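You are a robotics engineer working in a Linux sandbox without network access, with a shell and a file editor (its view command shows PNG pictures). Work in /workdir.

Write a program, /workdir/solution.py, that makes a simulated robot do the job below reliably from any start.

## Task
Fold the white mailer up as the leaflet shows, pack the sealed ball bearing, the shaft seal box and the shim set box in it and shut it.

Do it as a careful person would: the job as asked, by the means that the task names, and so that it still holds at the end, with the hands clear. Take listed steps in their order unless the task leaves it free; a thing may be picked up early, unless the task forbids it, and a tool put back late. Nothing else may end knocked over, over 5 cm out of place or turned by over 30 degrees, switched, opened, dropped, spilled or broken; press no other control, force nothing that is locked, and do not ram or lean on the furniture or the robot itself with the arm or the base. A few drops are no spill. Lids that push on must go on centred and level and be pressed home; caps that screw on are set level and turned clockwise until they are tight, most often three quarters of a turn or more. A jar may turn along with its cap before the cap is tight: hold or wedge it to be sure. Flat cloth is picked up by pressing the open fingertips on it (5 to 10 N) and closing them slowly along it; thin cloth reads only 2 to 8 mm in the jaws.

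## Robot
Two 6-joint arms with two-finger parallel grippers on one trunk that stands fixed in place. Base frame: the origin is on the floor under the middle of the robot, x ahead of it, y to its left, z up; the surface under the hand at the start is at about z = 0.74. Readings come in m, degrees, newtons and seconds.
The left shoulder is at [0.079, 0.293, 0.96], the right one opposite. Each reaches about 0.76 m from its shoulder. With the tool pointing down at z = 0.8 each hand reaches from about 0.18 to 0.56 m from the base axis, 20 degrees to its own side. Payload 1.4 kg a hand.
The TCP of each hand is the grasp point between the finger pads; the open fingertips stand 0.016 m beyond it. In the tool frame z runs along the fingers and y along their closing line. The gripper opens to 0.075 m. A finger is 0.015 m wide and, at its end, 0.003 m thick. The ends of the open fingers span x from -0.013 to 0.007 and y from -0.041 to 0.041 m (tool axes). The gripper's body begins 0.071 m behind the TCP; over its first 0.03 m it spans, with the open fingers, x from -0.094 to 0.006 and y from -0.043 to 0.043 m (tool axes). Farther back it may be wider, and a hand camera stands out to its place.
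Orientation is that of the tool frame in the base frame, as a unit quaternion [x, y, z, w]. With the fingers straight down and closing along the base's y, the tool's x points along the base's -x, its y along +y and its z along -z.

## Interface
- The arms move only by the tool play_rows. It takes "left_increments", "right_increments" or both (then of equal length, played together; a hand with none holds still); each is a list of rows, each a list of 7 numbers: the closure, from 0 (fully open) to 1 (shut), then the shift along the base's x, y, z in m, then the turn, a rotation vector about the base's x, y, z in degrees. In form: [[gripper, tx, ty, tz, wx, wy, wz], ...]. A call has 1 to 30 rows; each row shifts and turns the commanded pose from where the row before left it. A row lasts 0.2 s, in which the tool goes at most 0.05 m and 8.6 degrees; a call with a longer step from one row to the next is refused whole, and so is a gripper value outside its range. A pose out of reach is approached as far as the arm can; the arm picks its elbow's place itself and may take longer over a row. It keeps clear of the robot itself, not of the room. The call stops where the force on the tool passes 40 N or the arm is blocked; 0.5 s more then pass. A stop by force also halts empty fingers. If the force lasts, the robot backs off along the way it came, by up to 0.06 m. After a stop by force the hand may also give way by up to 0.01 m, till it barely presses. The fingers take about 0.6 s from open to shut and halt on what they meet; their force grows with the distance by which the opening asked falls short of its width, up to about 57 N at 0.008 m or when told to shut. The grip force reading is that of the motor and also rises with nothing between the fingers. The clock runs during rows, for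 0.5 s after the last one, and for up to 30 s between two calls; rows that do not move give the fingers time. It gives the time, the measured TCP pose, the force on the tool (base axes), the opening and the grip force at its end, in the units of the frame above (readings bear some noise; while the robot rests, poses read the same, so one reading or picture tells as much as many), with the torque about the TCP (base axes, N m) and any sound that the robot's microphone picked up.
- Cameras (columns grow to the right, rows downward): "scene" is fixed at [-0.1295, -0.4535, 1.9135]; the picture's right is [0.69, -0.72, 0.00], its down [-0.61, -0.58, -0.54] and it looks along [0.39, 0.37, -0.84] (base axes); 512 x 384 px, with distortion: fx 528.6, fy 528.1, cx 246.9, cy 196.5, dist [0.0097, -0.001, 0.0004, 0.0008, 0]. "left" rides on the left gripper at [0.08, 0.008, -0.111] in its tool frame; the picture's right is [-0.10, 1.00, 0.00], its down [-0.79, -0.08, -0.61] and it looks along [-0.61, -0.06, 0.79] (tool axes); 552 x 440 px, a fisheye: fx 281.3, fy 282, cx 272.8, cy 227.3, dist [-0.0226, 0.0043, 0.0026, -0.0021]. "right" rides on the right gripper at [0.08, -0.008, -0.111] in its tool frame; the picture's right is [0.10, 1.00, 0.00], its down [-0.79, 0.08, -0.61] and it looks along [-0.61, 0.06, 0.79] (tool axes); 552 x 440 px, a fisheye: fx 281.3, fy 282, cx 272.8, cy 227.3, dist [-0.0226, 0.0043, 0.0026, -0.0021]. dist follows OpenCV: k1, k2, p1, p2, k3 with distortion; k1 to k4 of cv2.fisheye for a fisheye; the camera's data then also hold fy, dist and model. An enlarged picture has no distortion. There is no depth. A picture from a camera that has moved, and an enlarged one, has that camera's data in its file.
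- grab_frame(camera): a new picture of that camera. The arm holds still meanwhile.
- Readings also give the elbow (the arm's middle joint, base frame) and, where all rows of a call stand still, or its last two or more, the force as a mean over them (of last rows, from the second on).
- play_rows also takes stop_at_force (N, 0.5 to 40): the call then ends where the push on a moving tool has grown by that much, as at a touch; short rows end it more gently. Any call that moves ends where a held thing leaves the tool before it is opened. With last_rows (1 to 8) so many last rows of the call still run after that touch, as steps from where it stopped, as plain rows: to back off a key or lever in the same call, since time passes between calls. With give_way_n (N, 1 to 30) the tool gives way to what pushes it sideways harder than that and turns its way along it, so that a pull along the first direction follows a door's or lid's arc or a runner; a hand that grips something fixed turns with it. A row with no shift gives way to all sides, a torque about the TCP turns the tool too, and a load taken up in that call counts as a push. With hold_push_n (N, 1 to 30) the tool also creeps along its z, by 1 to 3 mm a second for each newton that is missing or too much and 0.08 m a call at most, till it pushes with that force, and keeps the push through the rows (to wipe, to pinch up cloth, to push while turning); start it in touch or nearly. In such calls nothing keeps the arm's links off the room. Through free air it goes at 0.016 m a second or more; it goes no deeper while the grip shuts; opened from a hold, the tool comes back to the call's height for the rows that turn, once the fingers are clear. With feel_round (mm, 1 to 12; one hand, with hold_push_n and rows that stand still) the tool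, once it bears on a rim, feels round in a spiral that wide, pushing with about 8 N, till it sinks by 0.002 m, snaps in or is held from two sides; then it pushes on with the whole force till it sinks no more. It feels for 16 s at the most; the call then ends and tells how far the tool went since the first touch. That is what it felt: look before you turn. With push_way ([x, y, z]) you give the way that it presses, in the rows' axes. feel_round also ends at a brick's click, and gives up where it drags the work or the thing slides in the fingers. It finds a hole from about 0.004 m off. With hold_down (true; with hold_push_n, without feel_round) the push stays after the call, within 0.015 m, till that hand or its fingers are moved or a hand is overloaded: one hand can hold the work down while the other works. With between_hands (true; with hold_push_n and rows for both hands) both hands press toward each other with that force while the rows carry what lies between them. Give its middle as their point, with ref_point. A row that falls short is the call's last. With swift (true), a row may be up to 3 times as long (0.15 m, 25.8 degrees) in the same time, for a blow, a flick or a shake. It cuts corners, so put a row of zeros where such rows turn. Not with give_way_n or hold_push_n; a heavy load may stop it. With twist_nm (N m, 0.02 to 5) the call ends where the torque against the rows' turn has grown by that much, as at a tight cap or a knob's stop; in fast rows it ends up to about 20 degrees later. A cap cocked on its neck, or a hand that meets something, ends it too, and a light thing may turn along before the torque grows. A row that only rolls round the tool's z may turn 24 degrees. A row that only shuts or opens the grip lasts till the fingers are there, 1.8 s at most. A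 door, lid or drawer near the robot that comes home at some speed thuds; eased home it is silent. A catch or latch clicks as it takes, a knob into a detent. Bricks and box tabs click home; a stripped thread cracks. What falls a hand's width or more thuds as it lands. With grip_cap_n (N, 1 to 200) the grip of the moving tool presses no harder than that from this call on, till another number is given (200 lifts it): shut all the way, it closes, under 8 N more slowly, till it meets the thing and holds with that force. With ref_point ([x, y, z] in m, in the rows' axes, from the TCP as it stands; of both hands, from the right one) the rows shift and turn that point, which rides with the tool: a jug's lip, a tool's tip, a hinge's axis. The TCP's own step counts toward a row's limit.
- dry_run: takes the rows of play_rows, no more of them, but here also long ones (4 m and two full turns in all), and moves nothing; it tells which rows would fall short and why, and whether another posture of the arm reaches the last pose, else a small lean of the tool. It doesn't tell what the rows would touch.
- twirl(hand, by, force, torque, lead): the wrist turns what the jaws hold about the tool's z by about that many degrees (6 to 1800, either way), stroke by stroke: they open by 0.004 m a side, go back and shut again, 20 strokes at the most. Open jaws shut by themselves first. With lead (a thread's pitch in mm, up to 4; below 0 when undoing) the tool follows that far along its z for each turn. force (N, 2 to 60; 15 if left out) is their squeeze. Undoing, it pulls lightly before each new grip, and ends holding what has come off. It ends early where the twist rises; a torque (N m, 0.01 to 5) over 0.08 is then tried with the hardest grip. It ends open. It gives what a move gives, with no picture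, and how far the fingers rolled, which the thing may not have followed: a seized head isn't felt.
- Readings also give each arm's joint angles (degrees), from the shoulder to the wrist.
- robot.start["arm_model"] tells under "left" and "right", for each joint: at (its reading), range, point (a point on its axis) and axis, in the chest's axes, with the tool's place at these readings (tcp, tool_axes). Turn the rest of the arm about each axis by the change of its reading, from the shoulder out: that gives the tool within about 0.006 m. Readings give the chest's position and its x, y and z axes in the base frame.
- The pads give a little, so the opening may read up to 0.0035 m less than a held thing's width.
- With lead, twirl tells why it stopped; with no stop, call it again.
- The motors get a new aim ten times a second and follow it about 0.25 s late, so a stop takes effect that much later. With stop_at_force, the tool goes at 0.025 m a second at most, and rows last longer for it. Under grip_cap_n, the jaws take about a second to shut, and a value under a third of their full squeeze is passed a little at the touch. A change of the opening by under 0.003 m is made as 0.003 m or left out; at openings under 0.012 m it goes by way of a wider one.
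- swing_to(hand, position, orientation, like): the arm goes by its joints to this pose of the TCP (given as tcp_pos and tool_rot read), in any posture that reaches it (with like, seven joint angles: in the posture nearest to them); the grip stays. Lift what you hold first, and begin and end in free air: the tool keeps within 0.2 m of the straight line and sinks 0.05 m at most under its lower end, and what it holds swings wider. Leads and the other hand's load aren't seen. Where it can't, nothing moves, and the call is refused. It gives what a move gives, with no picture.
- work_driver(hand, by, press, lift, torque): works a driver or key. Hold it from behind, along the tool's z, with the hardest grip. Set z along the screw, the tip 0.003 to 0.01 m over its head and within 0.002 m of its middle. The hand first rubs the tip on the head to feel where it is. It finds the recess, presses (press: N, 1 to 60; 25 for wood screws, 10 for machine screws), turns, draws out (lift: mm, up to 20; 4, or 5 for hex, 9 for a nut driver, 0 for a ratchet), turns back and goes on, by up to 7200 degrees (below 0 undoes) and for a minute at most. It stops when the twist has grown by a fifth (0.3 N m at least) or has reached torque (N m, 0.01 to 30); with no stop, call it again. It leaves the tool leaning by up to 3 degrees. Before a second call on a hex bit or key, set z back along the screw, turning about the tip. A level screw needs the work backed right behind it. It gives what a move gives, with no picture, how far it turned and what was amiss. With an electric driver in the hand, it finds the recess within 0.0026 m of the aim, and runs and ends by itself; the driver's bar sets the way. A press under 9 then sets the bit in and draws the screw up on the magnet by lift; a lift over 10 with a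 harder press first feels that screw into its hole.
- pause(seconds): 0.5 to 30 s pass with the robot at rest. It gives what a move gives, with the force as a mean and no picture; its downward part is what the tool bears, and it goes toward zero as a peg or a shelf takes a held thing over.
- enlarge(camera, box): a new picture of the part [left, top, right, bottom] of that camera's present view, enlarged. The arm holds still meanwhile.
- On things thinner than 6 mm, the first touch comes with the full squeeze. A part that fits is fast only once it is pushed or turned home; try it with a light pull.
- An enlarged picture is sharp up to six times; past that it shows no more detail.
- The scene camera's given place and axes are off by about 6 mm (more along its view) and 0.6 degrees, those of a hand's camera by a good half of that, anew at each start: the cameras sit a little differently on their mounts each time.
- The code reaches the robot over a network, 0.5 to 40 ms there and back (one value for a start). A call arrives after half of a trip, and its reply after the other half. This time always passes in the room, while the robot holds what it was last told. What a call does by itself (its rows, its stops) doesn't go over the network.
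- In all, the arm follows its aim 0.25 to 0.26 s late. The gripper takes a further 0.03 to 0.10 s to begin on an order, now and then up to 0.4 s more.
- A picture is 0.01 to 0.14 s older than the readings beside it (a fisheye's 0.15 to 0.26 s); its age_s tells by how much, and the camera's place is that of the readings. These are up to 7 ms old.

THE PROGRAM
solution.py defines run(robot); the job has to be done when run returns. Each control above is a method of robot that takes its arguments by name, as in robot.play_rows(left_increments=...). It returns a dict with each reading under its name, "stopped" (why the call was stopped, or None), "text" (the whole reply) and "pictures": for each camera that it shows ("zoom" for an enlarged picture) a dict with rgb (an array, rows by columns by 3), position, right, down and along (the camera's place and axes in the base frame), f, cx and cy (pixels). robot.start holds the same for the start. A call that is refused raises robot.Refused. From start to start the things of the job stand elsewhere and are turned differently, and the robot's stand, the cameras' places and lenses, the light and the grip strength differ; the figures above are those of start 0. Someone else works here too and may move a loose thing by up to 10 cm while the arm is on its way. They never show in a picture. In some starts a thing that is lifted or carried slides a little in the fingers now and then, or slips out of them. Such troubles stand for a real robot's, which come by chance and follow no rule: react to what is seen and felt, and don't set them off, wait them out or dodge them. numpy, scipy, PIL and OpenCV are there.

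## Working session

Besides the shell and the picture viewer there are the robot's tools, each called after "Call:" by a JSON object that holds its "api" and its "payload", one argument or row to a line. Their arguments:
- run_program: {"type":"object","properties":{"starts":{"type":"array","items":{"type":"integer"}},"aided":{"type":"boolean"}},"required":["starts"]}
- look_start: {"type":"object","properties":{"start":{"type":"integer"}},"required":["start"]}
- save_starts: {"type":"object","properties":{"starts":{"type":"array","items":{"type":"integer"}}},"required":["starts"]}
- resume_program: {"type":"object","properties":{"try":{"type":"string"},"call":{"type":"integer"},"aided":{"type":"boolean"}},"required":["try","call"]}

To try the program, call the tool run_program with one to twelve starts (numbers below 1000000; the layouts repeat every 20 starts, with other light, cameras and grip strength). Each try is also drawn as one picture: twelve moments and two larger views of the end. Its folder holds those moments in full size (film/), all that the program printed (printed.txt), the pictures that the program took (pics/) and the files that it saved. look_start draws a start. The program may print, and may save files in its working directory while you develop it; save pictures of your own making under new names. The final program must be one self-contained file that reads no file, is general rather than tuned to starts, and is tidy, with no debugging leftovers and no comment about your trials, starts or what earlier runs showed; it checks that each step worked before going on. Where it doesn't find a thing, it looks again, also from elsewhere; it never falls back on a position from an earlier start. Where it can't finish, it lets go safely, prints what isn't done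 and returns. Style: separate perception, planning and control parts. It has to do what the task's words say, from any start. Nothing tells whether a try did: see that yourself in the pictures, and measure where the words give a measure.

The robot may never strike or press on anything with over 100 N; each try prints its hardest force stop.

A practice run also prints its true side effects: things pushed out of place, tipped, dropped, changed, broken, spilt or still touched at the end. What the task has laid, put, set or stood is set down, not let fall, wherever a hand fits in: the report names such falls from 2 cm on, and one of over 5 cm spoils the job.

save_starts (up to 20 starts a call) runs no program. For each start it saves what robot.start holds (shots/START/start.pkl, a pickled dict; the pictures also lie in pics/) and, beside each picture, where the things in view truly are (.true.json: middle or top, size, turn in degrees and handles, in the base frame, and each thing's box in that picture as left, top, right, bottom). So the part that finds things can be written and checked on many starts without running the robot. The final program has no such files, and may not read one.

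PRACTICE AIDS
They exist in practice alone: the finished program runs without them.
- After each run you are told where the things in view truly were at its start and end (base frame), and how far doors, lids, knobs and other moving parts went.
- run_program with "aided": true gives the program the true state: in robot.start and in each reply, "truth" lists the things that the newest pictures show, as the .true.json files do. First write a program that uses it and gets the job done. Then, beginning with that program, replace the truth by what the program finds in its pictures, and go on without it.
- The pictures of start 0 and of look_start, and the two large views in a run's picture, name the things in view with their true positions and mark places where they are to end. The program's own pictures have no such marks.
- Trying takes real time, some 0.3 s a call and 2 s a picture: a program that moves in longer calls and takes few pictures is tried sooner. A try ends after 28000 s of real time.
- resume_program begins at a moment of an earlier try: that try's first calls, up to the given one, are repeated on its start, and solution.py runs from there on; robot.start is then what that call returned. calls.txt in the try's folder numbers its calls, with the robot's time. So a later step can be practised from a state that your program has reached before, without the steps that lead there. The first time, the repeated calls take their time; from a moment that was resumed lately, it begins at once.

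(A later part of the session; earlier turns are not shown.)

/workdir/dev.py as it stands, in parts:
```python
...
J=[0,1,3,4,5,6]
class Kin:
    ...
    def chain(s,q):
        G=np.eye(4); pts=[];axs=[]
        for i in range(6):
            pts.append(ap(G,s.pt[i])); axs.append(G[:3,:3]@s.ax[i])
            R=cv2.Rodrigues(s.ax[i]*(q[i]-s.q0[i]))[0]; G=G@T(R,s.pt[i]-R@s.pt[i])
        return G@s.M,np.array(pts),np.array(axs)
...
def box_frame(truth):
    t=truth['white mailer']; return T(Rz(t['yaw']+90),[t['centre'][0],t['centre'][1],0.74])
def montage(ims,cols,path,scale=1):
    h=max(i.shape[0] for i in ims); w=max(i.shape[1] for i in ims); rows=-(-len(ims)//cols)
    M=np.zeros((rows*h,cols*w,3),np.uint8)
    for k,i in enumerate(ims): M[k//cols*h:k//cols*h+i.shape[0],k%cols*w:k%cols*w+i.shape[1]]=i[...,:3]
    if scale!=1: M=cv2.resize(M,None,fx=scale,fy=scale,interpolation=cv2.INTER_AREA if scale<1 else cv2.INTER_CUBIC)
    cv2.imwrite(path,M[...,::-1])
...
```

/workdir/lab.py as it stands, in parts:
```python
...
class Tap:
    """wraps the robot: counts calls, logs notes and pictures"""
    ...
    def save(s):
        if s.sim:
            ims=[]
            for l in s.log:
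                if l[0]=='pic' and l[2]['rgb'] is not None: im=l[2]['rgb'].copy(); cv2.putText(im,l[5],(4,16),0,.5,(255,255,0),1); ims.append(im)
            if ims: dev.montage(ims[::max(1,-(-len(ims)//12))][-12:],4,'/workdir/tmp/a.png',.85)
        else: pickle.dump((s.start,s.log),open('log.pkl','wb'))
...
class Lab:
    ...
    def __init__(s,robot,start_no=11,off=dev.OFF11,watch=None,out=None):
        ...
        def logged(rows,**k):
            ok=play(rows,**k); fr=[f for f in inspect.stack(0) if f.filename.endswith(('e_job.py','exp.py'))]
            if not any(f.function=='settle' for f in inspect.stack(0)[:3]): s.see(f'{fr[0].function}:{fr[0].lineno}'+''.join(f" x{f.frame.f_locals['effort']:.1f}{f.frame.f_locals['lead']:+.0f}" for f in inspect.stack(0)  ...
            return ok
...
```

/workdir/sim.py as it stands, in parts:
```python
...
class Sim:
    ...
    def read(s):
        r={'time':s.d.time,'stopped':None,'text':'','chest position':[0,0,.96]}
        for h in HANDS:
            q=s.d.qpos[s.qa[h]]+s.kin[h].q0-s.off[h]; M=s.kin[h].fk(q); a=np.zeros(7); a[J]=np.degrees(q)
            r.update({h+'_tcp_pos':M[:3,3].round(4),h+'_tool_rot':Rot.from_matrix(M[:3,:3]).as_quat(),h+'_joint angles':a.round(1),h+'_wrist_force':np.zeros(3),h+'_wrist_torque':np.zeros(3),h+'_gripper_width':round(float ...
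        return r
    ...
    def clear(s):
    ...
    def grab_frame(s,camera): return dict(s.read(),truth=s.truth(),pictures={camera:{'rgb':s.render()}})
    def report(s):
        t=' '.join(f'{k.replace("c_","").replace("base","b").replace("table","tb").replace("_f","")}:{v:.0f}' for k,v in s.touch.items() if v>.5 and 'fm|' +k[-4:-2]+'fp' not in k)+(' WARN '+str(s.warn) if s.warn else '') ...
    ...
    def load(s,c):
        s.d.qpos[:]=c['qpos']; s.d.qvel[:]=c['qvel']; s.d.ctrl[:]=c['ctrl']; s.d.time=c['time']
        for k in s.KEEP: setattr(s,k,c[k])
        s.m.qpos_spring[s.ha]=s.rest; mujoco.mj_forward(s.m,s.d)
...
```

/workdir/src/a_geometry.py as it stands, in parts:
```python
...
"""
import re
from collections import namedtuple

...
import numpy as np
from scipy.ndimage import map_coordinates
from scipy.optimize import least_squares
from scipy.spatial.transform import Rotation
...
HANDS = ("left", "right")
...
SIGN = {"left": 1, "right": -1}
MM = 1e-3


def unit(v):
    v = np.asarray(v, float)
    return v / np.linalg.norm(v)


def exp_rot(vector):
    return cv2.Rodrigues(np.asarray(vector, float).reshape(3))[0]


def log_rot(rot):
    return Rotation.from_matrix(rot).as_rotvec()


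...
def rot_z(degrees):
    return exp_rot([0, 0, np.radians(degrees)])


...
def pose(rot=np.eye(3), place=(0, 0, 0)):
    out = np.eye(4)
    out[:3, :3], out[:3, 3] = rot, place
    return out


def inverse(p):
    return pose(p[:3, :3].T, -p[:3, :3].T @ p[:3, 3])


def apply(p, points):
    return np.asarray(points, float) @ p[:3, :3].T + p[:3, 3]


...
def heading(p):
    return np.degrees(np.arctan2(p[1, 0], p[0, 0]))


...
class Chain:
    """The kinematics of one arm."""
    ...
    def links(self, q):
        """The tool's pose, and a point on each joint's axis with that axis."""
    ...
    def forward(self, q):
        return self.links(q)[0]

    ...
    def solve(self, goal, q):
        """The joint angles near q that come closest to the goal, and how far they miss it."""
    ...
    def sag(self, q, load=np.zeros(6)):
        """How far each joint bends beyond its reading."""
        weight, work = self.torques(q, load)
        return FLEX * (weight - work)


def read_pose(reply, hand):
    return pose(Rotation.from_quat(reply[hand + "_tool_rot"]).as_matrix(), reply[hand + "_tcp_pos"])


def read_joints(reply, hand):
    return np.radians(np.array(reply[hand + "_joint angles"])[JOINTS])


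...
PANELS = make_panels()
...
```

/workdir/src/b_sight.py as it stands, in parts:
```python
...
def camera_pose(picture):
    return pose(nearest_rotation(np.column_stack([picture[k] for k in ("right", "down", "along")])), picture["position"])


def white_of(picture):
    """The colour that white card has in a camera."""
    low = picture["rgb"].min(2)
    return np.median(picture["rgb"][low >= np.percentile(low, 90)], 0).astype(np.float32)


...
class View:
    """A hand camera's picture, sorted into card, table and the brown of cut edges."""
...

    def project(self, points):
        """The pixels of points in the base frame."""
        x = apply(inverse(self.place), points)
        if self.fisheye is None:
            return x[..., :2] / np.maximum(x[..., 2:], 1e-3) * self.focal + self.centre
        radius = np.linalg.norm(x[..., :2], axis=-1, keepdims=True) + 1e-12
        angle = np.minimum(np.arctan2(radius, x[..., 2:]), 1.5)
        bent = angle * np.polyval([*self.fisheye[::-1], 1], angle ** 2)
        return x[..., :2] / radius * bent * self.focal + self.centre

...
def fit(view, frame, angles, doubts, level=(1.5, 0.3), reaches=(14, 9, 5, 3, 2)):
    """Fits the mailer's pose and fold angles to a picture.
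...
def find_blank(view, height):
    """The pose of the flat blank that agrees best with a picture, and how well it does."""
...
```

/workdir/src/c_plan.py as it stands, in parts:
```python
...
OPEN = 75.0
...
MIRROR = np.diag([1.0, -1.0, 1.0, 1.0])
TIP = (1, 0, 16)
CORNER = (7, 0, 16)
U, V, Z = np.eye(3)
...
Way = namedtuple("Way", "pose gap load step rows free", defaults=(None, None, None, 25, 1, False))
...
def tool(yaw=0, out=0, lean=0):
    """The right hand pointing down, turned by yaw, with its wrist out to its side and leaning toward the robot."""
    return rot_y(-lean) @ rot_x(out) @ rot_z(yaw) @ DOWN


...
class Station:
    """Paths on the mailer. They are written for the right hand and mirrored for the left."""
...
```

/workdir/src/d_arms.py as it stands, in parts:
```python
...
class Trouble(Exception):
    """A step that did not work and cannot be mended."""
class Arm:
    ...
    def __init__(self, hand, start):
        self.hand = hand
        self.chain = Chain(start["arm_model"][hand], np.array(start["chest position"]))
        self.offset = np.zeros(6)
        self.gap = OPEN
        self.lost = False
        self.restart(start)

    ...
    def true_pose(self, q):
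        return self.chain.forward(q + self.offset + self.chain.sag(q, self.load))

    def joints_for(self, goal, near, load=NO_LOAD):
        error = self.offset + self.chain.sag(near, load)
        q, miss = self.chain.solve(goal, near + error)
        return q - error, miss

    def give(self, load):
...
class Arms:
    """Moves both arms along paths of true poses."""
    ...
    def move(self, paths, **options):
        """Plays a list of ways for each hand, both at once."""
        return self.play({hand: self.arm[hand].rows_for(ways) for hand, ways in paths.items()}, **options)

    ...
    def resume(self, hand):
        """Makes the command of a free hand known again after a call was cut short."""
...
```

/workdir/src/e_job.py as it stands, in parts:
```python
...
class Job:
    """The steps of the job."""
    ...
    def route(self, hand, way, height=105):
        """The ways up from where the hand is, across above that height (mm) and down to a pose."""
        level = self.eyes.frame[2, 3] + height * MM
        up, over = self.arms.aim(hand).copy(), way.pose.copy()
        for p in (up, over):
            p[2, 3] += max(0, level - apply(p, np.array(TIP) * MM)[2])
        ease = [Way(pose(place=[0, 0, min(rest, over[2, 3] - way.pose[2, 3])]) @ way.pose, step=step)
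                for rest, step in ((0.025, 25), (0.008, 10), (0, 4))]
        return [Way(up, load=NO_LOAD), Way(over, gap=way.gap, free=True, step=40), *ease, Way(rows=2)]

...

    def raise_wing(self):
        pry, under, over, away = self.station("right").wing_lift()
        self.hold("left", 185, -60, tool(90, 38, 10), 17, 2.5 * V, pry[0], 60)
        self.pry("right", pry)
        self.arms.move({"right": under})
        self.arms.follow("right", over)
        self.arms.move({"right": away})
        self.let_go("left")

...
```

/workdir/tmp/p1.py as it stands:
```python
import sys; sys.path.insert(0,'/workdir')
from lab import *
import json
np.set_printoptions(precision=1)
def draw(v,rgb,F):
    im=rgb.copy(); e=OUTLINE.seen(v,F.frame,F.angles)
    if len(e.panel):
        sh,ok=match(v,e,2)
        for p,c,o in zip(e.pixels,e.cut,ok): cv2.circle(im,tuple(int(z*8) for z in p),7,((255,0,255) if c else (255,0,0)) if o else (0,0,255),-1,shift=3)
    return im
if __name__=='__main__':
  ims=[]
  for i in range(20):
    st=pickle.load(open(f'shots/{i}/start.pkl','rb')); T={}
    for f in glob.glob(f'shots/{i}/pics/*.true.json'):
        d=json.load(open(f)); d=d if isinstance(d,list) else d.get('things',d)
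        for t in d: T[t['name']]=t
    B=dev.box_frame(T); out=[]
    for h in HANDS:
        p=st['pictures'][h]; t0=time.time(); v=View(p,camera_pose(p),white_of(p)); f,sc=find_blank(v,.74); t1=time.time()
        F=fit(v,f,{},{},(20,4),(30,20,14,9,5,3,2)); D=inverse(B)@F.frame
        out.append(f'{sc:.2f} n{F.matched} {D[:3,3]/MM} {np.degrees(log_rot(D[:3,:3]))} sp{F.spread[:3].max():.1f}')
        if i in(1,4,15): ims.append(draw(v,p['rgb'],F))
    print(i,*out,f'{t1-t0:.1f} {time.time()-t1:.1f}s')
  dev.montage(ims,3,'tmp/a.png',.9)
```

View /workdir/tmp/a.png

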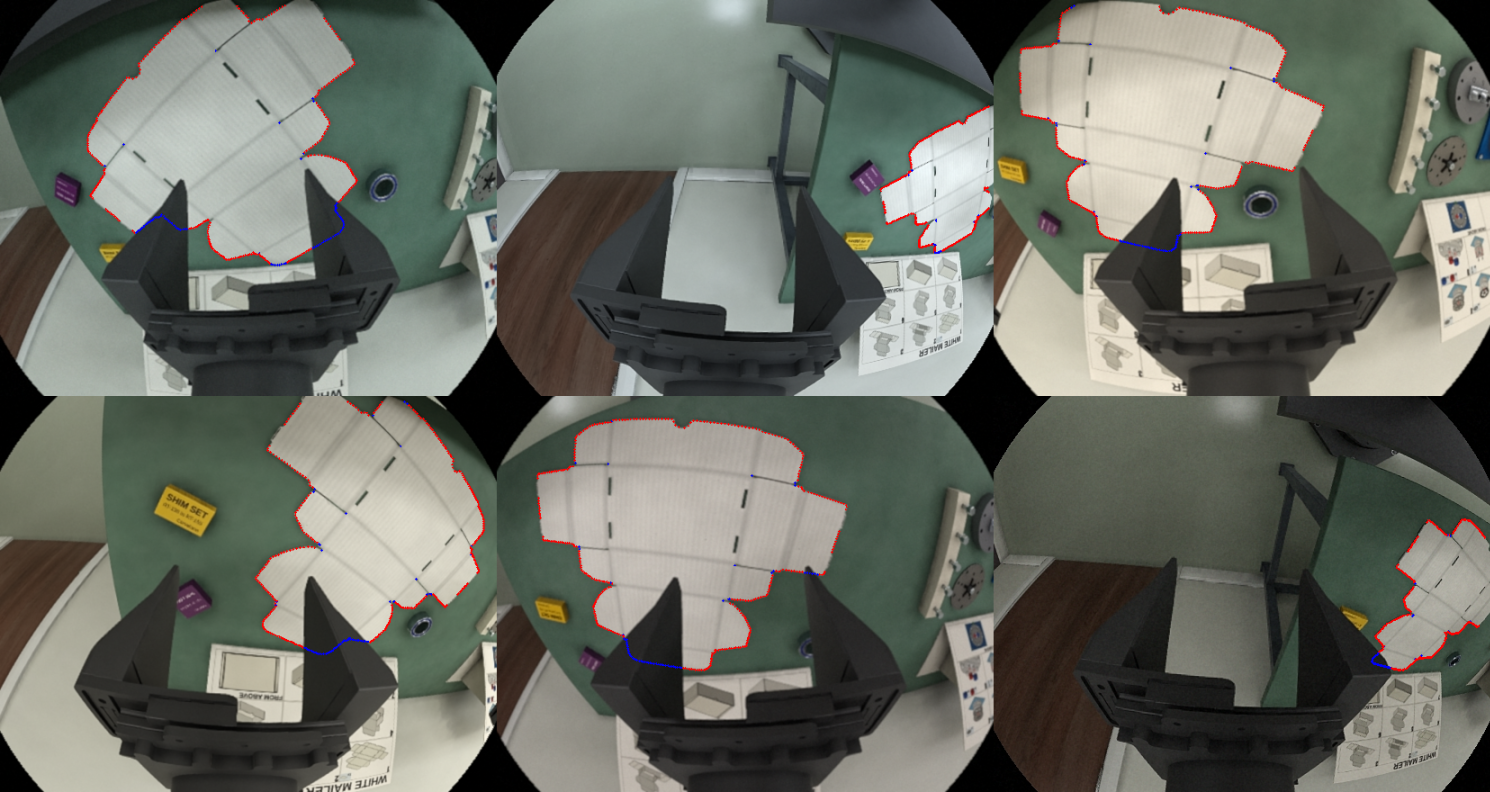

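```bash
cd /workdir && cat > tmp/p2.py <<'E'
import sys; sys.path.insert(0,'/workdir'); sys.path.insert(0,'/workdir/tmp')
from p1 import *
def sightings(run):
    st,log=pickle.load(open(f'runs/{run}/log.pkl','rb')); S=[]; W={h:white_of(st['pictures'][h]) for h in HANDS}
    for l in log:
        if l[0]=='pic' and l[1] in HANDS and l[5]=='cal':
            h=l[1]; p=l[2]; v=View(p,camera_pose(p),W[h]); f,sc=find_blank(v,.74); F=fit(v,f,{},{},(20,4),(30,20,14,9,5,3,2))
            if F.matched>90: S.append((h,read_joints(l[4],h),inverse(v.place)@F.frame,inverse(read_pose(l[4],h))@v.place,F,read_pose(l[4],h)))
    return st,S
if __name__=='__main__':
  for run in ('004_start5','005_start11'):
    st,S=sightings(run); B0=dev.box_frame({t['name']:t for t in st['truth']}); ch={h:Chain(st['arm_model'][h],np.array(st['chest position'])) for h in HANDS}
    for h in HANDS:
        Sh=[s for s in S if s[0]==h]; c=ch[h]; sag=[c.sag(s[1]) for s in Sh]
        e=np.array([np.r_[(c.forward(s[1])[:3,3]-s[5][:3,3])/MM,np.degrees(log_rot(c.forward(s[1])[:3,:3]@s[5][:3,:3].T))] for s in Sh]); print(run,h,len(Sh),'fk-read',e.mean(0),e.std(0))
        for mode in ('fixB','freeB','freeB+sag','freeB+gain','freeB+geo'):
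            def res(x,full=False):
                B=B0@pose(rot_z(x[14]),[x[12]*MM,x[13]*MM,x[15]*MM]); M=Sh[0][3]@pose(exp_rot(np.radians(x[6:9])),x[9:12]*MM); r=[]
                if 'geo' in mode: c.points=P0+x[22:40].reshape(6,3)*MM
                for s,g in zip(Sh,sag):
                    dq=np.radians(x[:6])+g*(1+(x[16:22] if 'sag' in mode else 0))+((s[1]-c.home)*x[16:22]*.02 if 'gain' in mode else 0)
                    a=c.forward(s[1]+dq); b=B@inverse(s[2])@inverse(M)
                    r.append(np.r_[apply(a-b,np.array(TIP)*MM)/MM,np.degrees(log_rot(a[:3,:3]@b[:3,:3].T))*4])
                r=np.array(r)
                return r if full else np.r_[r.ravel(),x[:6]/2,x[6:9]/.3,x[9:12]/2.5,x[12:15]/(.3 if mode=='fixB' else 30),x[15]/1,x[16:22]/1,x[22:]/2]
            P0=c.points.copy(); x=least_squares(res,np.zeros(40)).x; r=res(x,True); c.points=P0
            print('  ',mode,'rms',np.sqrt((r**2).mean(0)),'off',x[:6],'cam',x[6:12],'B',x[12:16],x[16:22] if 'sag' in mode or 'gain' in mode else '')
E
python3 tmp/p2.py
```

```text
004_start5 left 14 fk-read [-0.0  0.0  0.0  0.0 -0.0 -0.0] [0.3 0.2 0.2 0.1 0.1 0.1]
   fixB rms [0.9 0.8 0.7 0.7 0.7 0.7] off [ 0.7 -0.5 -0.3 -0.2  2.5  1.6] cam [ 0.1  0.4  0.1  4.1  2.6 -2.9] B [-0.1  0.1 -0.3 -0.4] 
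   freeB rms [0.8 0.8 0.7 0.6 0.7 0.7] off [ 0.1 -0.7 -0.0 -0.3  2.5  1.5] cam [ 0.1  0.4  0.1  4.1  2.9 -3.3] B [ 1.2  4.1  0.1 -0.3] 
   freeB+sag rms [0.8 0.8 0.7 0.6 0.7 0.7] off [ 0.1 -0.7  0.1 -0.3  2.5  1.5] cam [ 0.1  0.4  0.1  4.0  2.9 -3.3] B [ 1.3  4.1  0.1 -0.2] [-0.0  0.0 -0.3  0.1 -0.2  0.1]
   freeB+gain rms [0.7 0.8 0.7 0.6 0.7 0.6] off [ 0.1 -0.6 -0.2 -0.3  2.5  1.4] cam [ 0.1  0.4  0.1  4.1  2.9 -3.2] B [ 1.6  4.0  0.1 -0.1] [-0.2 -0.1 -0.1 -0.3  0.0 -0.1]
   freeB+geo rms [0.7 0.8 0.6 0.6 0.7 0.7] off [ 0.1 -0.7 -0.2 -0.1  2.5  1.5] cam [ 0.1  0.4  0.1  3.7  2.0 -3.0] B [ 0.7  3.9  0.2 -0.1] 
004_start5 right 16 fk-read [-0.1 -0.0 -0.3 -0.0 -0.0  0.0] [0.1 0.2 0.2 0.1 0.1 0.1]
   fixB rms [1.6 2.0 1.2 1.1 0.8 1.0] off [-2.0  0.6 -1.6  2.9 -2.2 -0.5] cam [-0.4 -0.1 -0.1  0.6  1.8 -1.5] B [-0.6 -0.5 -1.1  0.4] 
   freeB rms [1.1 1.5 0.9 1.0 0.8 0.9] off [-0.4 -0.5  0.5  1.9 -2.1 -0.2] cam [-0.6 -0.0 -0.0  0.1  1.9 -3.6] B [-14.9   0.7   0.1   0.4] 
   freeB+sag rms [1.1 1.5 0.9 1.0 0.8 0.9] off [-0.4 -1.0  0.6  1.9 -2.1 -0.2] cam [-0.5 -0.0 -0.0  0.1  1.7 -3.3] B [-15.4   0.4   0.1   0.4] [0.0 0.9 0.2 0.1 0.6 0.0]
   freeB+gain rms [1.0 1.1 1.0 1.0 0.8 0.9] off [-0.4 -0.6  0.8  1.6 -2.1 -0.2] cam [-0.5  0.0 -0.0  0.2  2.3 -4.0] B [-13.7  -0.5  -0.2   0.7] [-0.5 -0.1 -0.4 -0.4 -0.3 -0.0]
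   freeB+geo rms [1.0 0.9 0.8 1.0 0.7 1.0] off [-0.4 -0.7  1.0  1.6 -2.0 -0.2] cam [-0.5  0.1  0.0  1.2  1.6 -4.3] B [-16.5  -1.6   0.1   0.1] 
005_start11 left 20 fk-read [ 0.3 -0.2 -0.1 -0.0 -0.0  0.0] [0.2 0.2 0.2 0.0 0.1 0.1]
   fixB rms [2.2 2.1 2.1 1.4 0.8 1.0] off [-0.4  0.5 -2.1  3.8  2.8  0.5] cam [-0.4  0.3  0.1  2.3 -1.1 -0.1] B [-1.7  1.6  1.1  1.4] 
   freeB rms [1.2 0.9 1.1 1.0 0.8 1.1] off [-0.1 -0.4  0.1  2.8  2.9  0.4] cam [-0.5  0.2  0.0  2.4  1.0 -3.6] B [-9.9  5.8  0.7  1.6] 
   freeB+sag rms [1.2 0.8 1.1 0.9 0.7 1.1] off [-0.1 -0.2  0.1  2.8  2.9  0.4] cam [-0.5  0.2  0.0  2.4  1.0 -3.8] B [-9.8  5.7  0.7  1.6] [ 0.0 -0.4  0.0 -0.2 -0.1  0.0]
   freeB+gain rms [1.1 0.8 1.0 1.1 0.8 0.7] off [-0.1 -0.3  0.3  2.6  2.9  0.3] cam [-0.5  0.2  0.0  2.5  1.2 -4.1] B [-10.2   6.1   0.7   1.4] [-0.0 -0.2 -0.2 -0.1  0.0 -0.2]
   freeB+geo rms [1.0 0.8 0.9 0.9 0.7 1.1] off [-0.1 -0.6  0.7  2.4  3.0  0.4] cam [-0.4  0.1  0.0  2.0  0.8 -4.3] B [-10.9   6.1   0.7   0.6] 
005_start11 right 19 fk-read [ 0.2 -0.2  0.0 -0.0  0.0 -0.0] [0.3 0.2 0.2 0.1 0.1 0.1]
   fixB rms [0.9 0.9 0.6 0.6 0.8 0.9] off [-0.0 -0.7  0.8 -1.8 -0.3 -0.5] cam [-0.1 -0.0 -0.0  0.1  3.7 -2.6] B [ 0.1  0.0  0.1 -0.1] 
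   freeB rms [0.9 0.9 0.6 0.6 0.8 0.9] off [-0.0 -0.6  0.7 -1.7 -0.3 -0.5] cam [-0.1 -0.0 -0.0  0.1  3.6 -2.4] B [ 0.3  0.5  0.1 -0.2] 
   freeB+sag rms [0.8 0.8 0.6 0.6 0.7 0.9] off [ 0.0 -1.1  0.6 -1.7 -0.3 -0.5] cam [-0.1 -0.0 -0.0 -0.1  3.8 -2.5] B [0.1 0.1 0.1 0.3] [ 0.0  1.3  0.4 -0.0 -0.2  0.2]
   freeB+gain rms [0.7 0.7 0.5 0.6 0.7 0.7] off [ 0.0 -0.5  0.7 -1.7 -0.2 -0.5] cam [-0.2  0.0 -0.0 -0.0  4.4 -3.2] B [1.1 0.1 0.1 0.6] [-0.4  0.0 -0.3 -0.1  0.1 -0.0]
   freeB+geo rms [0.7 0.6 0.4 0.7 0.7 0.9] off [-0.0 -0.6  0.4 -1.5 -0.2 -0.5] cam [-0.0 -0.0 -0.0 -0.1  2.5 -2.7] B [0.1 0.1 0.2 0.2] 
```

```bash
cd /workdir && cat > tmp/p3.py <<'E'
import sys; sys.path.insert(0,'/workdir'); sys.path.insert(0,'/workdir/tmp')
from p2 import *
for run in ('004_start5','005_start11'):
    st,S=sightings(run); B0=dev.box_frame({t['name']:t for t in st['truth']}); ch={h:Chain(st['arm_model'][h],np.array(st['chest position'])) for h in HANDS}
    _,log=pickle.load(open(f'runs/{run}/log.pkl','rb'))
    print({(tuple(t['centre']),t['yaw']) for l in log if l[0]=='pic' for t in l[3] or [] if t['name']=='white mailer'})
    for h in HANDS:
        Sh=[s for s in S if s[0]==h]; c=ch[h]; sag=[c.sag(s[1]) for s in Sh]
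        for mode in ('xyz','xyz+tilt','xyz+tilt+j3'):
            def true(x,q,g):
                base=pose(place=c.points[0])@pose(exp_rot(np.radians([x[15],x[16],0])*('tilt' in mode)),x[12:15]*MM)@pose(place=-c.points[0])
                qq=q+np.radians(x[:6])+g; T=c.forward(qq)
                if 'j3' in mode:
                    _,p,a=c.links(qq); R=exp_rot(unit(p[2]-p[1])*np.radians(x[17])); T=pose(R,p[1]-R@p[1])@T
                return base@T
            def res(x,full=False):
                M=Sh[0][3]@pose(exp_rot(np.radians(x[6:9])),x[9:12]*MM); r=[]
                for s,g in zip(Sh,sag):
                    a=true(x,s[1],g); b=B0@inverse(s[2])@inverse(M)
                    r.append(np.r_[apply(a-b,np.array(TIP)*MM)/MM,np.degrees(log_rot(a[:3,:3]@b[:3,:3].T))*4])
                r=np.array(r)
                return r if full else np.r_[r.ravel(),x[:6]/2,x[6:9]/.3,x[9:12]/2.5,x[12:15]/20,x[15:]/2]
            s=least_squares(res,np.zeros(18)); x=s.x; r=res(x,True); q=read_joints(st,h); sd=np.sqrt(np.diag(np.linalg.inv(s.jac.T@s.jac)))
            print('  ',h,mode,'rms',np.sqrt((r**2).mean(0)),'off',x[:6],'cam',x[6:12],'base',x[12:],'tcp err',(true(x,q,c.sag(q))-read_pose(st,h))[:3,3]/MM)
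        print('sd',sd)
E
python3 tmp/p3.py
```

```text
{((0.351, -0.009, 0.741), -100.0)}
   left xyz rms [0.8 0.8 0.7 0.6 0.7 0.7] off [ 0.3 -0.6  0.1 -0.4  2.5  1.5] cam [ 0.1  0.4  0.1  4.0  2.8 -3.1] base [-1.2 -3.1  0.9  0.0  0.0  0.0] tcp err [1.1 0.6 0.4]
   left xyz+tilt rms [0.7 0.7 0.7 0.5 0.6 0.8] off [ 0.3 -0.1  0.0 -0.3  2.4  1.5] cam [ 0.1  0.4  0.1  4.1  2.9 -3.2] base [-0.8 -3.0  0.4 -0.3 -0.5  0.0] tcp err [1.0 0.5 0.2]
   left xyz+tilt+j3 rms [0.7 0.7 0.7 0.5 0.6 0.8] off [ 0.4 -0.1  0.0 -0.3  2.4  1.5] cam [ 0.0  0.4  0.1  4.1  2.9 -3.2] base [-0.9 -3.2  0.3 -0.3 -0.5  0.1] tcp err [1.0 0.5 0.2]
sd [0.2 0.4 0.3 0.3 0.2 0.3 0.1 0.2 0.2 0.8 0.6 0.9 1.1 1.0 1.6 0.2 0.3 0.3]
   right xyz rms [1.1 1.5 0.9 1.0 0.8 0.9] off [-0.5 -0.5  0.4  2.1 -2.1 -0.2] cam [-0.6 -0.0 -0.0  0.1  2.1 -4.0] base [14.0 -2.8 -1.7  0.0  0.0  0.0] tcp err [ 0.5 -0.2 -0.9]
   right xyz+tilt rms [1.0 1.2 0.5 0.5 0.6 0.8] off [-0.3  0.6  0.3  2.4 -2.7 -0.1] cam [-0.6  0.0  0.0 -0.3  2.9 -4.7] base [15.6 -3.4 -4.9  0.1 -1.6  0.0] tcp err [ 0.2  1.9 -0.7]
   right xyz+tilt+j3 rms [1.0 1.2 0.5 0.4 0.6 0.8] off [-0.2  0.5  0.3  2.4 -2.9 -0.2] cam [-0.6  0.0  0.0 -0.4  2.9 -4.7] base [15.6 -3.3 -4.9  0.0 -1.5 -0.2] tcp err [ 0.0  2.0 -0.6]
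sd [0.2 0.4 0.4 0.4 0.2 0.3 0.1 0.2 0.2 0.8 0.6 1.0 1.2 1.0 2.0 0.2 0.3 0.3]
{((0.331, -0.001, 0.741), -90.0)}
   left xyz rms [1.2 0.9 1.0 1.0 0.7 1.1] off [ 0.6 -0.5 -0.1  3.0  2.9  0.4] cam [-0.5  0.2  0.0  2.4  1.1 -3.9] base [13.5 -2.6 -2.9  0.0  0.0  0.0] tcp err [ 6.1 11.2 -2.2]
   left xyz+tilt rms [1.0 0.8 0.9 0.5 0.6 0.9] off [ 0.7  0.3 -0.3  3.2  2.5  0.6] cam [-0.5  0.2  0.0  2.9  1.0 -3.6] base [14.0 -1.4 -3.4  0.1 -0.9  0.0] tcp err [ 4.9 10.2 -2.4]
   left xyz+tilt+j3 rms [1.0 0.7 0.9 0.5 0.6 0.9] off [ 0.8  0.3 -0.3  3.2  2.4  0.5] cam [-0.5  0.2  0.0  2.9  1.0 -3.6] base [14.0 -1.6 -3.5  0.0 -0.9  0.1] tcp err [ 4.8 10.2 -2.4]
sd [0.1 0.2 0.2 0.2 0.1 0.3 0.1 0.2 0.2 0.7 0.4 0.6 0.6 0.7 1.0 0.1 0.2 0.2]
   right xyz rms [0.9 0.9 0.6 0.6 0.8 0.9] off [-0.2 -0.6  0.7 -1.7 -0.3 -0.5] cam [-0.1 -0.0 -0.0  0.1  3.6 -2.3] base [-1.1  0.2  0.4  0.0  0.0  0.0] tcp err [ 0.4  0.3 -2.8]
   right xyz+tilt rms [0.8 0.7 0.5 0.4 0.6 0.8] off [ 0.0 -0.2  0.5 -1.5 -0.5 -0.4] cam [-0.1  0.0  0.0 -0.5  3.6 -2.0] base [-0.6 -0.3 -0.5  0.0 -0.6  0.0] tcp err [-0.7  1.0 -2.2]
   right xyz+tilt+j3 rms [0.8 0.8 0.4 0.4 0.6 0.8] off [ 0.2 -0.3  0.6 -1.5 -0.6 -0.4] cam [-0.1  0.0  0.0 -0.5  3.6 -2.0] base [-0.5 -0.2 -0.4 -0.0 -0.6 -0.2] tcp err [-0.7  1.1 -2.1]
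sd [0.3 0.3 0.3 0.2 0.1 0.3 0.1 0.2 0.2 0.7 0.4 0.8 0.9 0.7 1.2 0.1 0.2 0.3]
```

```bash
cd /workdir && cat >> src/b_sight.py <<'E'


def find_tip(light, near):
    """The pixel of a dark fingertip's apex against a lighter ground, or None."""
    left, top = np.round(near).astype(int) - [16, 16]
    patch = cv2.resize(light[top:top + 36, left:left + 33], None, fx=4, fy=4, interpolation=cv2.INTER_CUBIC)
    ground, finger = np.percentile(patch[:24], 20), np.percentile(patch, 2)
    count, labels = cv2.connectedComponents((patch < (ground + finger) / 2).astype(np.uint8))
    if ground < 1.5 * finger or np.percentile(patch[:80], 90) > 1.25 * ground or not labels[-1].any():
        return None
    rows, columns = np.nonzero(labels == np.bincount(labels[-1][labels[-1] > 0]).argmax())
    apex = np.array([columns[rows < rows.min() + 12].mean(), rows.min() - 0.5])
    return (apex - 1.5) / 4 + [left, top] if rows.min() > 4 else None
E
cat > tmp/p4.py <<'E'
import sys; sys.path.insert(0,'/workdir'); sys.path.insert(0,'/workdir/tmp')
from p1 import *
R={h:[] for h in HANDS}; ims=[]
for i in range(20):
    st=pickle.load(open(f'shots/{i}/start.pkl','rb'))
    for h in HANDS:
        p=st['pictures'][h]; v=View(p,inverse(read_pose(st,h))@camera_pose(p),white_of(p)); pts=np.array([[7,s*38.8,16] for s in(-1,1)])*MM; near=v.project(pts)
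        t=[find_tip(v.colour[...,1],n) for n in near]
        if i<2: print(h,v.place[:3,3]/MM,near)
        R[h].append([x-n if x is not None else [np.nan]*2 for x,n in zip(t,near)])
        if i<8:
            for n,x in zip(near,t):
                a,b=np.round(n).astype(int)-16; im=cv2.resize(p['rgb'][b:b+36,a:a+33],None,fx=4,fy=4,interpolation=cv2.INTER_CUBIC)
                if x is not None: cv2.circle(im,tuple(int(z) for z in (x-[a,b])*4+1.5),2,(255,0,0),-1)
                cv2.circle(im,(66,66),2,(0,0,255),-1); ims.append(im)
for h in HANDS:
    r=np.array(R[h]).reshape(-1,4); print(h,np.nanmean(r,0),np.nanstd(r,0),np.isnan(r).sum(0),'width',np.nanmean(r[:,2]-r[:,0]),np.nanstd(r[:,2]-r[:,0]),'5:',r[5],'11:',r[11])
dev.montage(ims,8,'tmp/a.png',1)
E
python3 tmp/p4.py
```

```text
left [  80.1    6.5 -109.9] [[202.1 197.1]
 [348.1 184.6]]
right [  81.2   -7.0 -112.4] [[200.4 184.8]
 [343.8 196.8]]
left [  80.1    6.2 -110.0] [[202.3 197.2]
 [348.2 185.2]]
right [  81.6   -7.3 -112.0] [[200.0 185.6]
 [343.4 198.0]]
left [-2.2  0.2  0.3 -1.7] [5.1 5.5 5.9 5.1] [0 0 4 4] width 2.73750637693977 4.349100874923296 5: [-7.2 -2.0 -1.8 -6.8] 11: [-3.2 -3.3  9.9 -7.0]
right [-1.6 -0.3  0.4  1.5] [3.7 4.5 4.1 3.6] [7 7 7 7] width 1.5294435853124213 3.13762195292682 5: [ 0.1 -3.5  nan  nan] 11: [ 1.2 -4.5  0.8 -3.5]
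```

View /workdir/tmp/a.png

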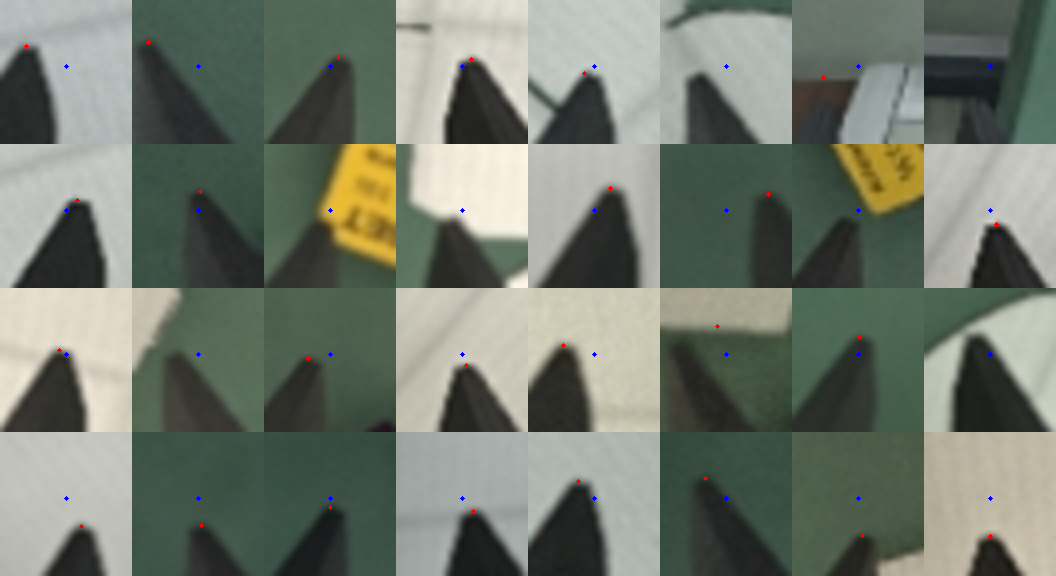

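```bash
cd /workdir && python3 - <<'E'
s=open('src/a_geometry.py').read()
s=s.replace('''def read_pose(reply, hand):''','''class Errors:
    """How an arm truly differs from its readings: at its joints, its foot, its tool and its camera (degrees, mm)."""

    DOUBT = np.array([0.7, 0.7, 0.7, 2.5, 2.5, 2.5] + [10, 10, 5, 0.3, 1] + [1, 1, 2] + [2.5] * 3 + [0.35] * 3)

    def __init__(self, chain, x=0 * DOUBT):
        self.chain = chain
        self.joints = np.radians(x[:6])
        self.foot = pose(exp_rot(np.radians([*x[9:11], 0])), chain.points[0] + x[6:9] * MM) @ pose(place=-chain.points[0])
        self.tool = pose(place=x[11:14] * MM)
        self.camera = pose(exp_rot(np.radians(x[17:])), x[14:17] * MM)

    def true_pose(self, q, sag):
        return self.foot @ self.chain.forward(q + self.joints + sag) @ self.tool

    def joints_for(self, goal, near, sag):
        q, miss = self.chain.solve(inverse(self.foot) @ goal @ inverse(self.tool), near + self.joints + sag)
        return q - self.joints - sag, miss


def read_pose(reply, hand):''')
s=s.replace('''MM = 1e-3
''','''MM = 1e-3
TABLE = 0.74
TIP = (1, 0, 16)
''')
open('src/a_geometry.py','w').write(s)
s=open('src/c_plan.py').read()
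s=s.replace('TIP = (1, 0, 16)\n','')
s+='''

# Where the right hand stands (turn, place in mm) to see the blank and learn its arm's errors.
SURVEY = [(tool(0, 0, 0), (300, -125, 990)), (tool(10, 10, 25), (480, -130, 880)), (tool(0, 50, 0), (420, -150, 860)),
          (tool(-45, 5, 0), (370, -130, 850)), (tool(25, 10, 8), (370, -220, 830)), (tool(90, 35, 10), (370, -110, 850)),
          (tool(90, 5, -5), (290, -160, 830)), (tool(30, 0, -12), (330, -130, 900))]
'''
open('src/c_plan.py','w').write(s)
s=open('src/d_arms.py').read()
s=s.replace('        self.offset = np.zeros(6)\n','        self.errors = Errors(self.chain)\n')
s=s.replace('return self.chain.forward(q + self.offset + self.chain.sag(q, self.load))','return self.errors.true_pose(q, self.chain.sag(q, self.load))')
s=s.replace('''        error = self.offset + self.chain.sag(near, load)
        q, miss = self.chain.solve(goal, near + error)
        return q - error, miss
''','''        return self.errors.joints_for(goal, near, self.chain.sag(near, load))
''')
open('src/d_arms.py','w').write(s)
s=open('src/b_sight.py').read()
s+='''

Sighting = namedtuple("Sighting", "hand q sag mount blank")
APEXES = np.array([(7, -39.3, 16), (7, 39.3, 16)]) * MM


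def calibrate(chains, sightings, tips, frame):
    """The errors of both arms and the blank's pose that explain the pictures of the blank and of the fingertips.

    tips holds for each hand a view placed in the tool's frame and the pixels of its two apexes."""
    def state(x):
        errors = {hand: Errors(chains[hand], part * Errors.DOUBT) for hand, part in zip(HANDS, np.split(x[3:], 2))}
        return errors, pose(rot_z(heading(frame) + 5 * x[2]), [*frame[:2, 3] + 30 * MM * x[:2], TABLE])

    def misses(x):
        errors, blank = state(x)
        found = [x]
        for s in sightings:
            felt = errors[s.hand].true_pose(s.q, s.sag)
            seen = blank @ inverse(s.mount @ errors[s.hand].camera @ s.blank)
            found += [apply(felt - seen, np.array(TIP) * MM) / MM, log_rot(felt[:3, :3] @ seen[:3, :3].T) / np.radians(0.2)]
        for hand, (view, pixels) in tips.items():
            apexes = apply(view.place @ inverse(view.place @ errors[hand].camera), APEXES)
            found.append(np.nan_to_num(view.project(apexes) - pixels).ravel() / 0.6)
        return np.concatenate(found)

    first = least_squares(misses, np.zeros(3 + 2 * len(Errors.DOUBT)), max_nfev=6)
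    best = least_squares(misses, first.x, loss="soft_l1", f_scale=2, max_nfev=6)
    return *state(best.x), np.sqrt(np.mean(best.fun[len(best.x):] ** 2))
'''
open('src/b_sight.py','w').write(s)
open('src/e_eyes.py','w').write('''

class Eyes:
    """What is known of the mailer, kept up to date with the hand cameras."""

    def __init__(self, arms):
        self.arms = arms
        self.white = {}
        self.frame = None
        self.angles = {name: 0.0 for name in PANELS if name != "floor"}
        self.sightings = []
        self.tips = {hand: ([], []) for hand in HANDS}
        self.lens = {}

    def view(self, hand):
        """A new picture, placed where the camera truly is."""
        picture = self.arms.robot.grab_frame(camera=hand)["pictures"][hand]
        arm, q = self.arms.arm[hand], read_joints(self.arms.reply, hand)
        self.white.setdefault(hand, white_of(picture))
        mount = inverse(arm.chain.forward(q)) @ camera_pose(picture)
        self.lens[hand] = View(picture, mount, self.white[hand])
        return self.lens[hand].placed(arm.true_pose(q) @ mount @ arm.errors.camera)

    def sight_blank(self, hand):
        """Notes where a camera sees the flat blank and its own fingertips."""
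        view, arm, q = self.view(hand), self.arms.arm[hand], read_joints(self.arms.reply, hand)
        for found, near in zip(self.tips[hand], self.lens[hand].project(APEXES)):
            found.append(find_tip(view, near))
        guess, share = find_blank(view, TABLE)
        best = max((fit(view, frame, {}, {}, (20, 4), (30, 20, 14, 9, 5, 3, 2))
                    for frame in (guess, self.frame) if frame is not None), key=lambda found: found.matched)
        if best.matched > 90 and best.spread[:3].max() < 2.5:
            self.sightings.append(Sighting(hand, q, arm.chain.sag(q), self.lens[hand].place, inverse(view.place) @ best.frame))
            self.frame = best.frame if self.frame is None else self.frame

    def calibrate(self):
        """Corrects both arms by the sightings so far, and tells whether these agree."""
        tips = {hand: (self.lens[hand], [np.median([p for p in found if p is not None] or [[np.nan] * 2], 0)
                                         for found in self.tips[hand]]) for hand in HANDS}
        chains = {hand: arm.chain for hand, arm in self.arms.arm.items()}
        errors, self.frame, scatter = calibrate(chains, self.sightings, tips, self.frame)
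        for hand in HANDS:
            self.arms.arm[hand].errors = errors[hand]
        return scatter < 2 and all(sum(s.hand == hand for s in self.sightings) >= 5 for hand in HANDS)
''')
s=open('src/b_sight.py').read()
s=s.replace('''    def project(self, points):''','''    def placed(self, place):
        view = copy.copy(self)
        view.place = place
        return view

    def project(self, points):''')
s=s.replace('''def find_tip(light, near):
    """The pixel of a dark fingertip's apex against a lighter ground, or None."""''','''def find_tip(view, near):
    """The pixel of a dark fingertip's apex against an even, lighter ground, or None."""''')
s=s.replace('cv2.resize(light[top:top + 36, left:left + 33]','cv2.resize(view.colour[top:top + 36, left:left + 33, 1]')
s=s.replace('''    if ground < 1.5 * finger or np.percentile(patch[:80], 90) > 1.25 * ground or not labels[-1].any():
        return None
''','''    if ground < 1.5 * finger or not labels[-1].any():
        return None
''').replace('''    return (apex - 1.5) / 4 + [left, top] if rows.min() > 4 else None''','''    above = patch[max(rows.min() - 24, 0):max(rows.min() - 8, 1), max(int(apex[0]) - 24, 0):int(apex[0]) + 24]
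    slim = np.ptp(columns[rows < rows.min() + 24]) < 48
    return (apex - 1.5) / 4 + [left, top] if slim and rows.min() > 8 and abs(above / ground - 1).max() < 0.25 else None''').replace('count, labels = cv2.connectedComponents((patch < (ground + finger) / 2).astype(np.uint8))','labels = cv2.connectedComponents((patch < (ground + finger) / 2).astype(np.uint8))[1]')
open('src/b_sight.py','w').write(s)
s=open('src/a_geometry.py').read(); s=s.replace('import re\n','import copy\nimport re\n').replace('from scipy.ndimage import map_coordinates\n',''); open('src/a_geometry.py','w').write(s)
s=open('src/e_job.py').read()
s=s.replace('level = self.eyes.frame[2, 3] + height * MM','level = TABLE + height * MM')
s=s.replace('''    def raise_wing(self):''','''    def survey(self):
        """Finds the blank, and looks at it from several sides to learn the arms' errors."""
        for rot, place in SURVEY:
            shift = pose(place=[0, 0 if self.eyes.frame is None else 0.6 * self.eyes.frame[1, 3], 0])
            self.arms.move({hand: [Way(Station(shift, hand).pose(rot, place), gap=OPEN, free=True, step=40), Way(rows=3)]
                            for hand in HANDS})
            for hand in HANDS:
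                self.arms.resume(hand)
                self.eyes.sight_blank(hand)
        if self.eyes.frame is None or not self.eyes.calibrate():
            raise Trouble("the blank was not seen well enough")

    def raise_wing(self):''')
open('src/e_job.py','w').write(s)
import os; os.rename('src/e_job.py','src/f_job.py')
s=open('lab.py').read().replace("e_job.py","f_job.py"); open('lab.py','w').write(s)
E
cat > tmp/x6.py <<'E'
import sys; sys.path.insert(0,'/workdir')
from lab import *
np.set_printoptions(precision=1)
def run(robot):
    T=Tap(robot); A=Arms(T); E=Eyes(A); J=Job(A,E)
    try: J.survey()
    finally:
        T.p('n',[s.hand[0] for s in E.sightings],WORST,'frame',E.frame[:3,3]/MM,heading(E.frame)); T.save()
E
cp tmp/x6.py solution.py; python3 - <<'E'
import sys; sys.path.insert(0,'/workdir')
from lab import *
import sim
for y in (-.18,0,.11):
  S=sim.Sim(pose=(.331,y,0)); A=Arms(S); S.arms=A
  for rot,place in SURVEY:
    shift=pose(place=[0,.6*y,0]); A.move({h:[Way(Station(shift,h).pose(rot,place),gap=OPEN,free=True,step=40),Way(rows=3)] for h in HANDS}); r=S.report()
    if r or WORST: print(y,place,r,WORST); WORST.clear()
  print(A.reply['time'])
E
```

```text
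-0.18 (300, -125, 990)  {'left': (0.008, [45, 28, 64, 86, 90, 45])}
-0.18 (330, -130, 900)  {'left': (0.003, [41, 47, 55, 86, 82, 10])}
23.500000000005738
22.70000000000476
23.500000000005738
```

```bash
cd /workdir && sed -i 's/SURVEY = \[(tool(0, 0, 0), (300, -125, 990))/SURVEY = [(tool(0, 0, 6), (310, -125, 980))/; s/(tool(30, 0, -12), (330, -130, 900))/(tool(30, 0, -10), (340, -130, 880))/' src/c_plan.py
```

```text
(no output)
```

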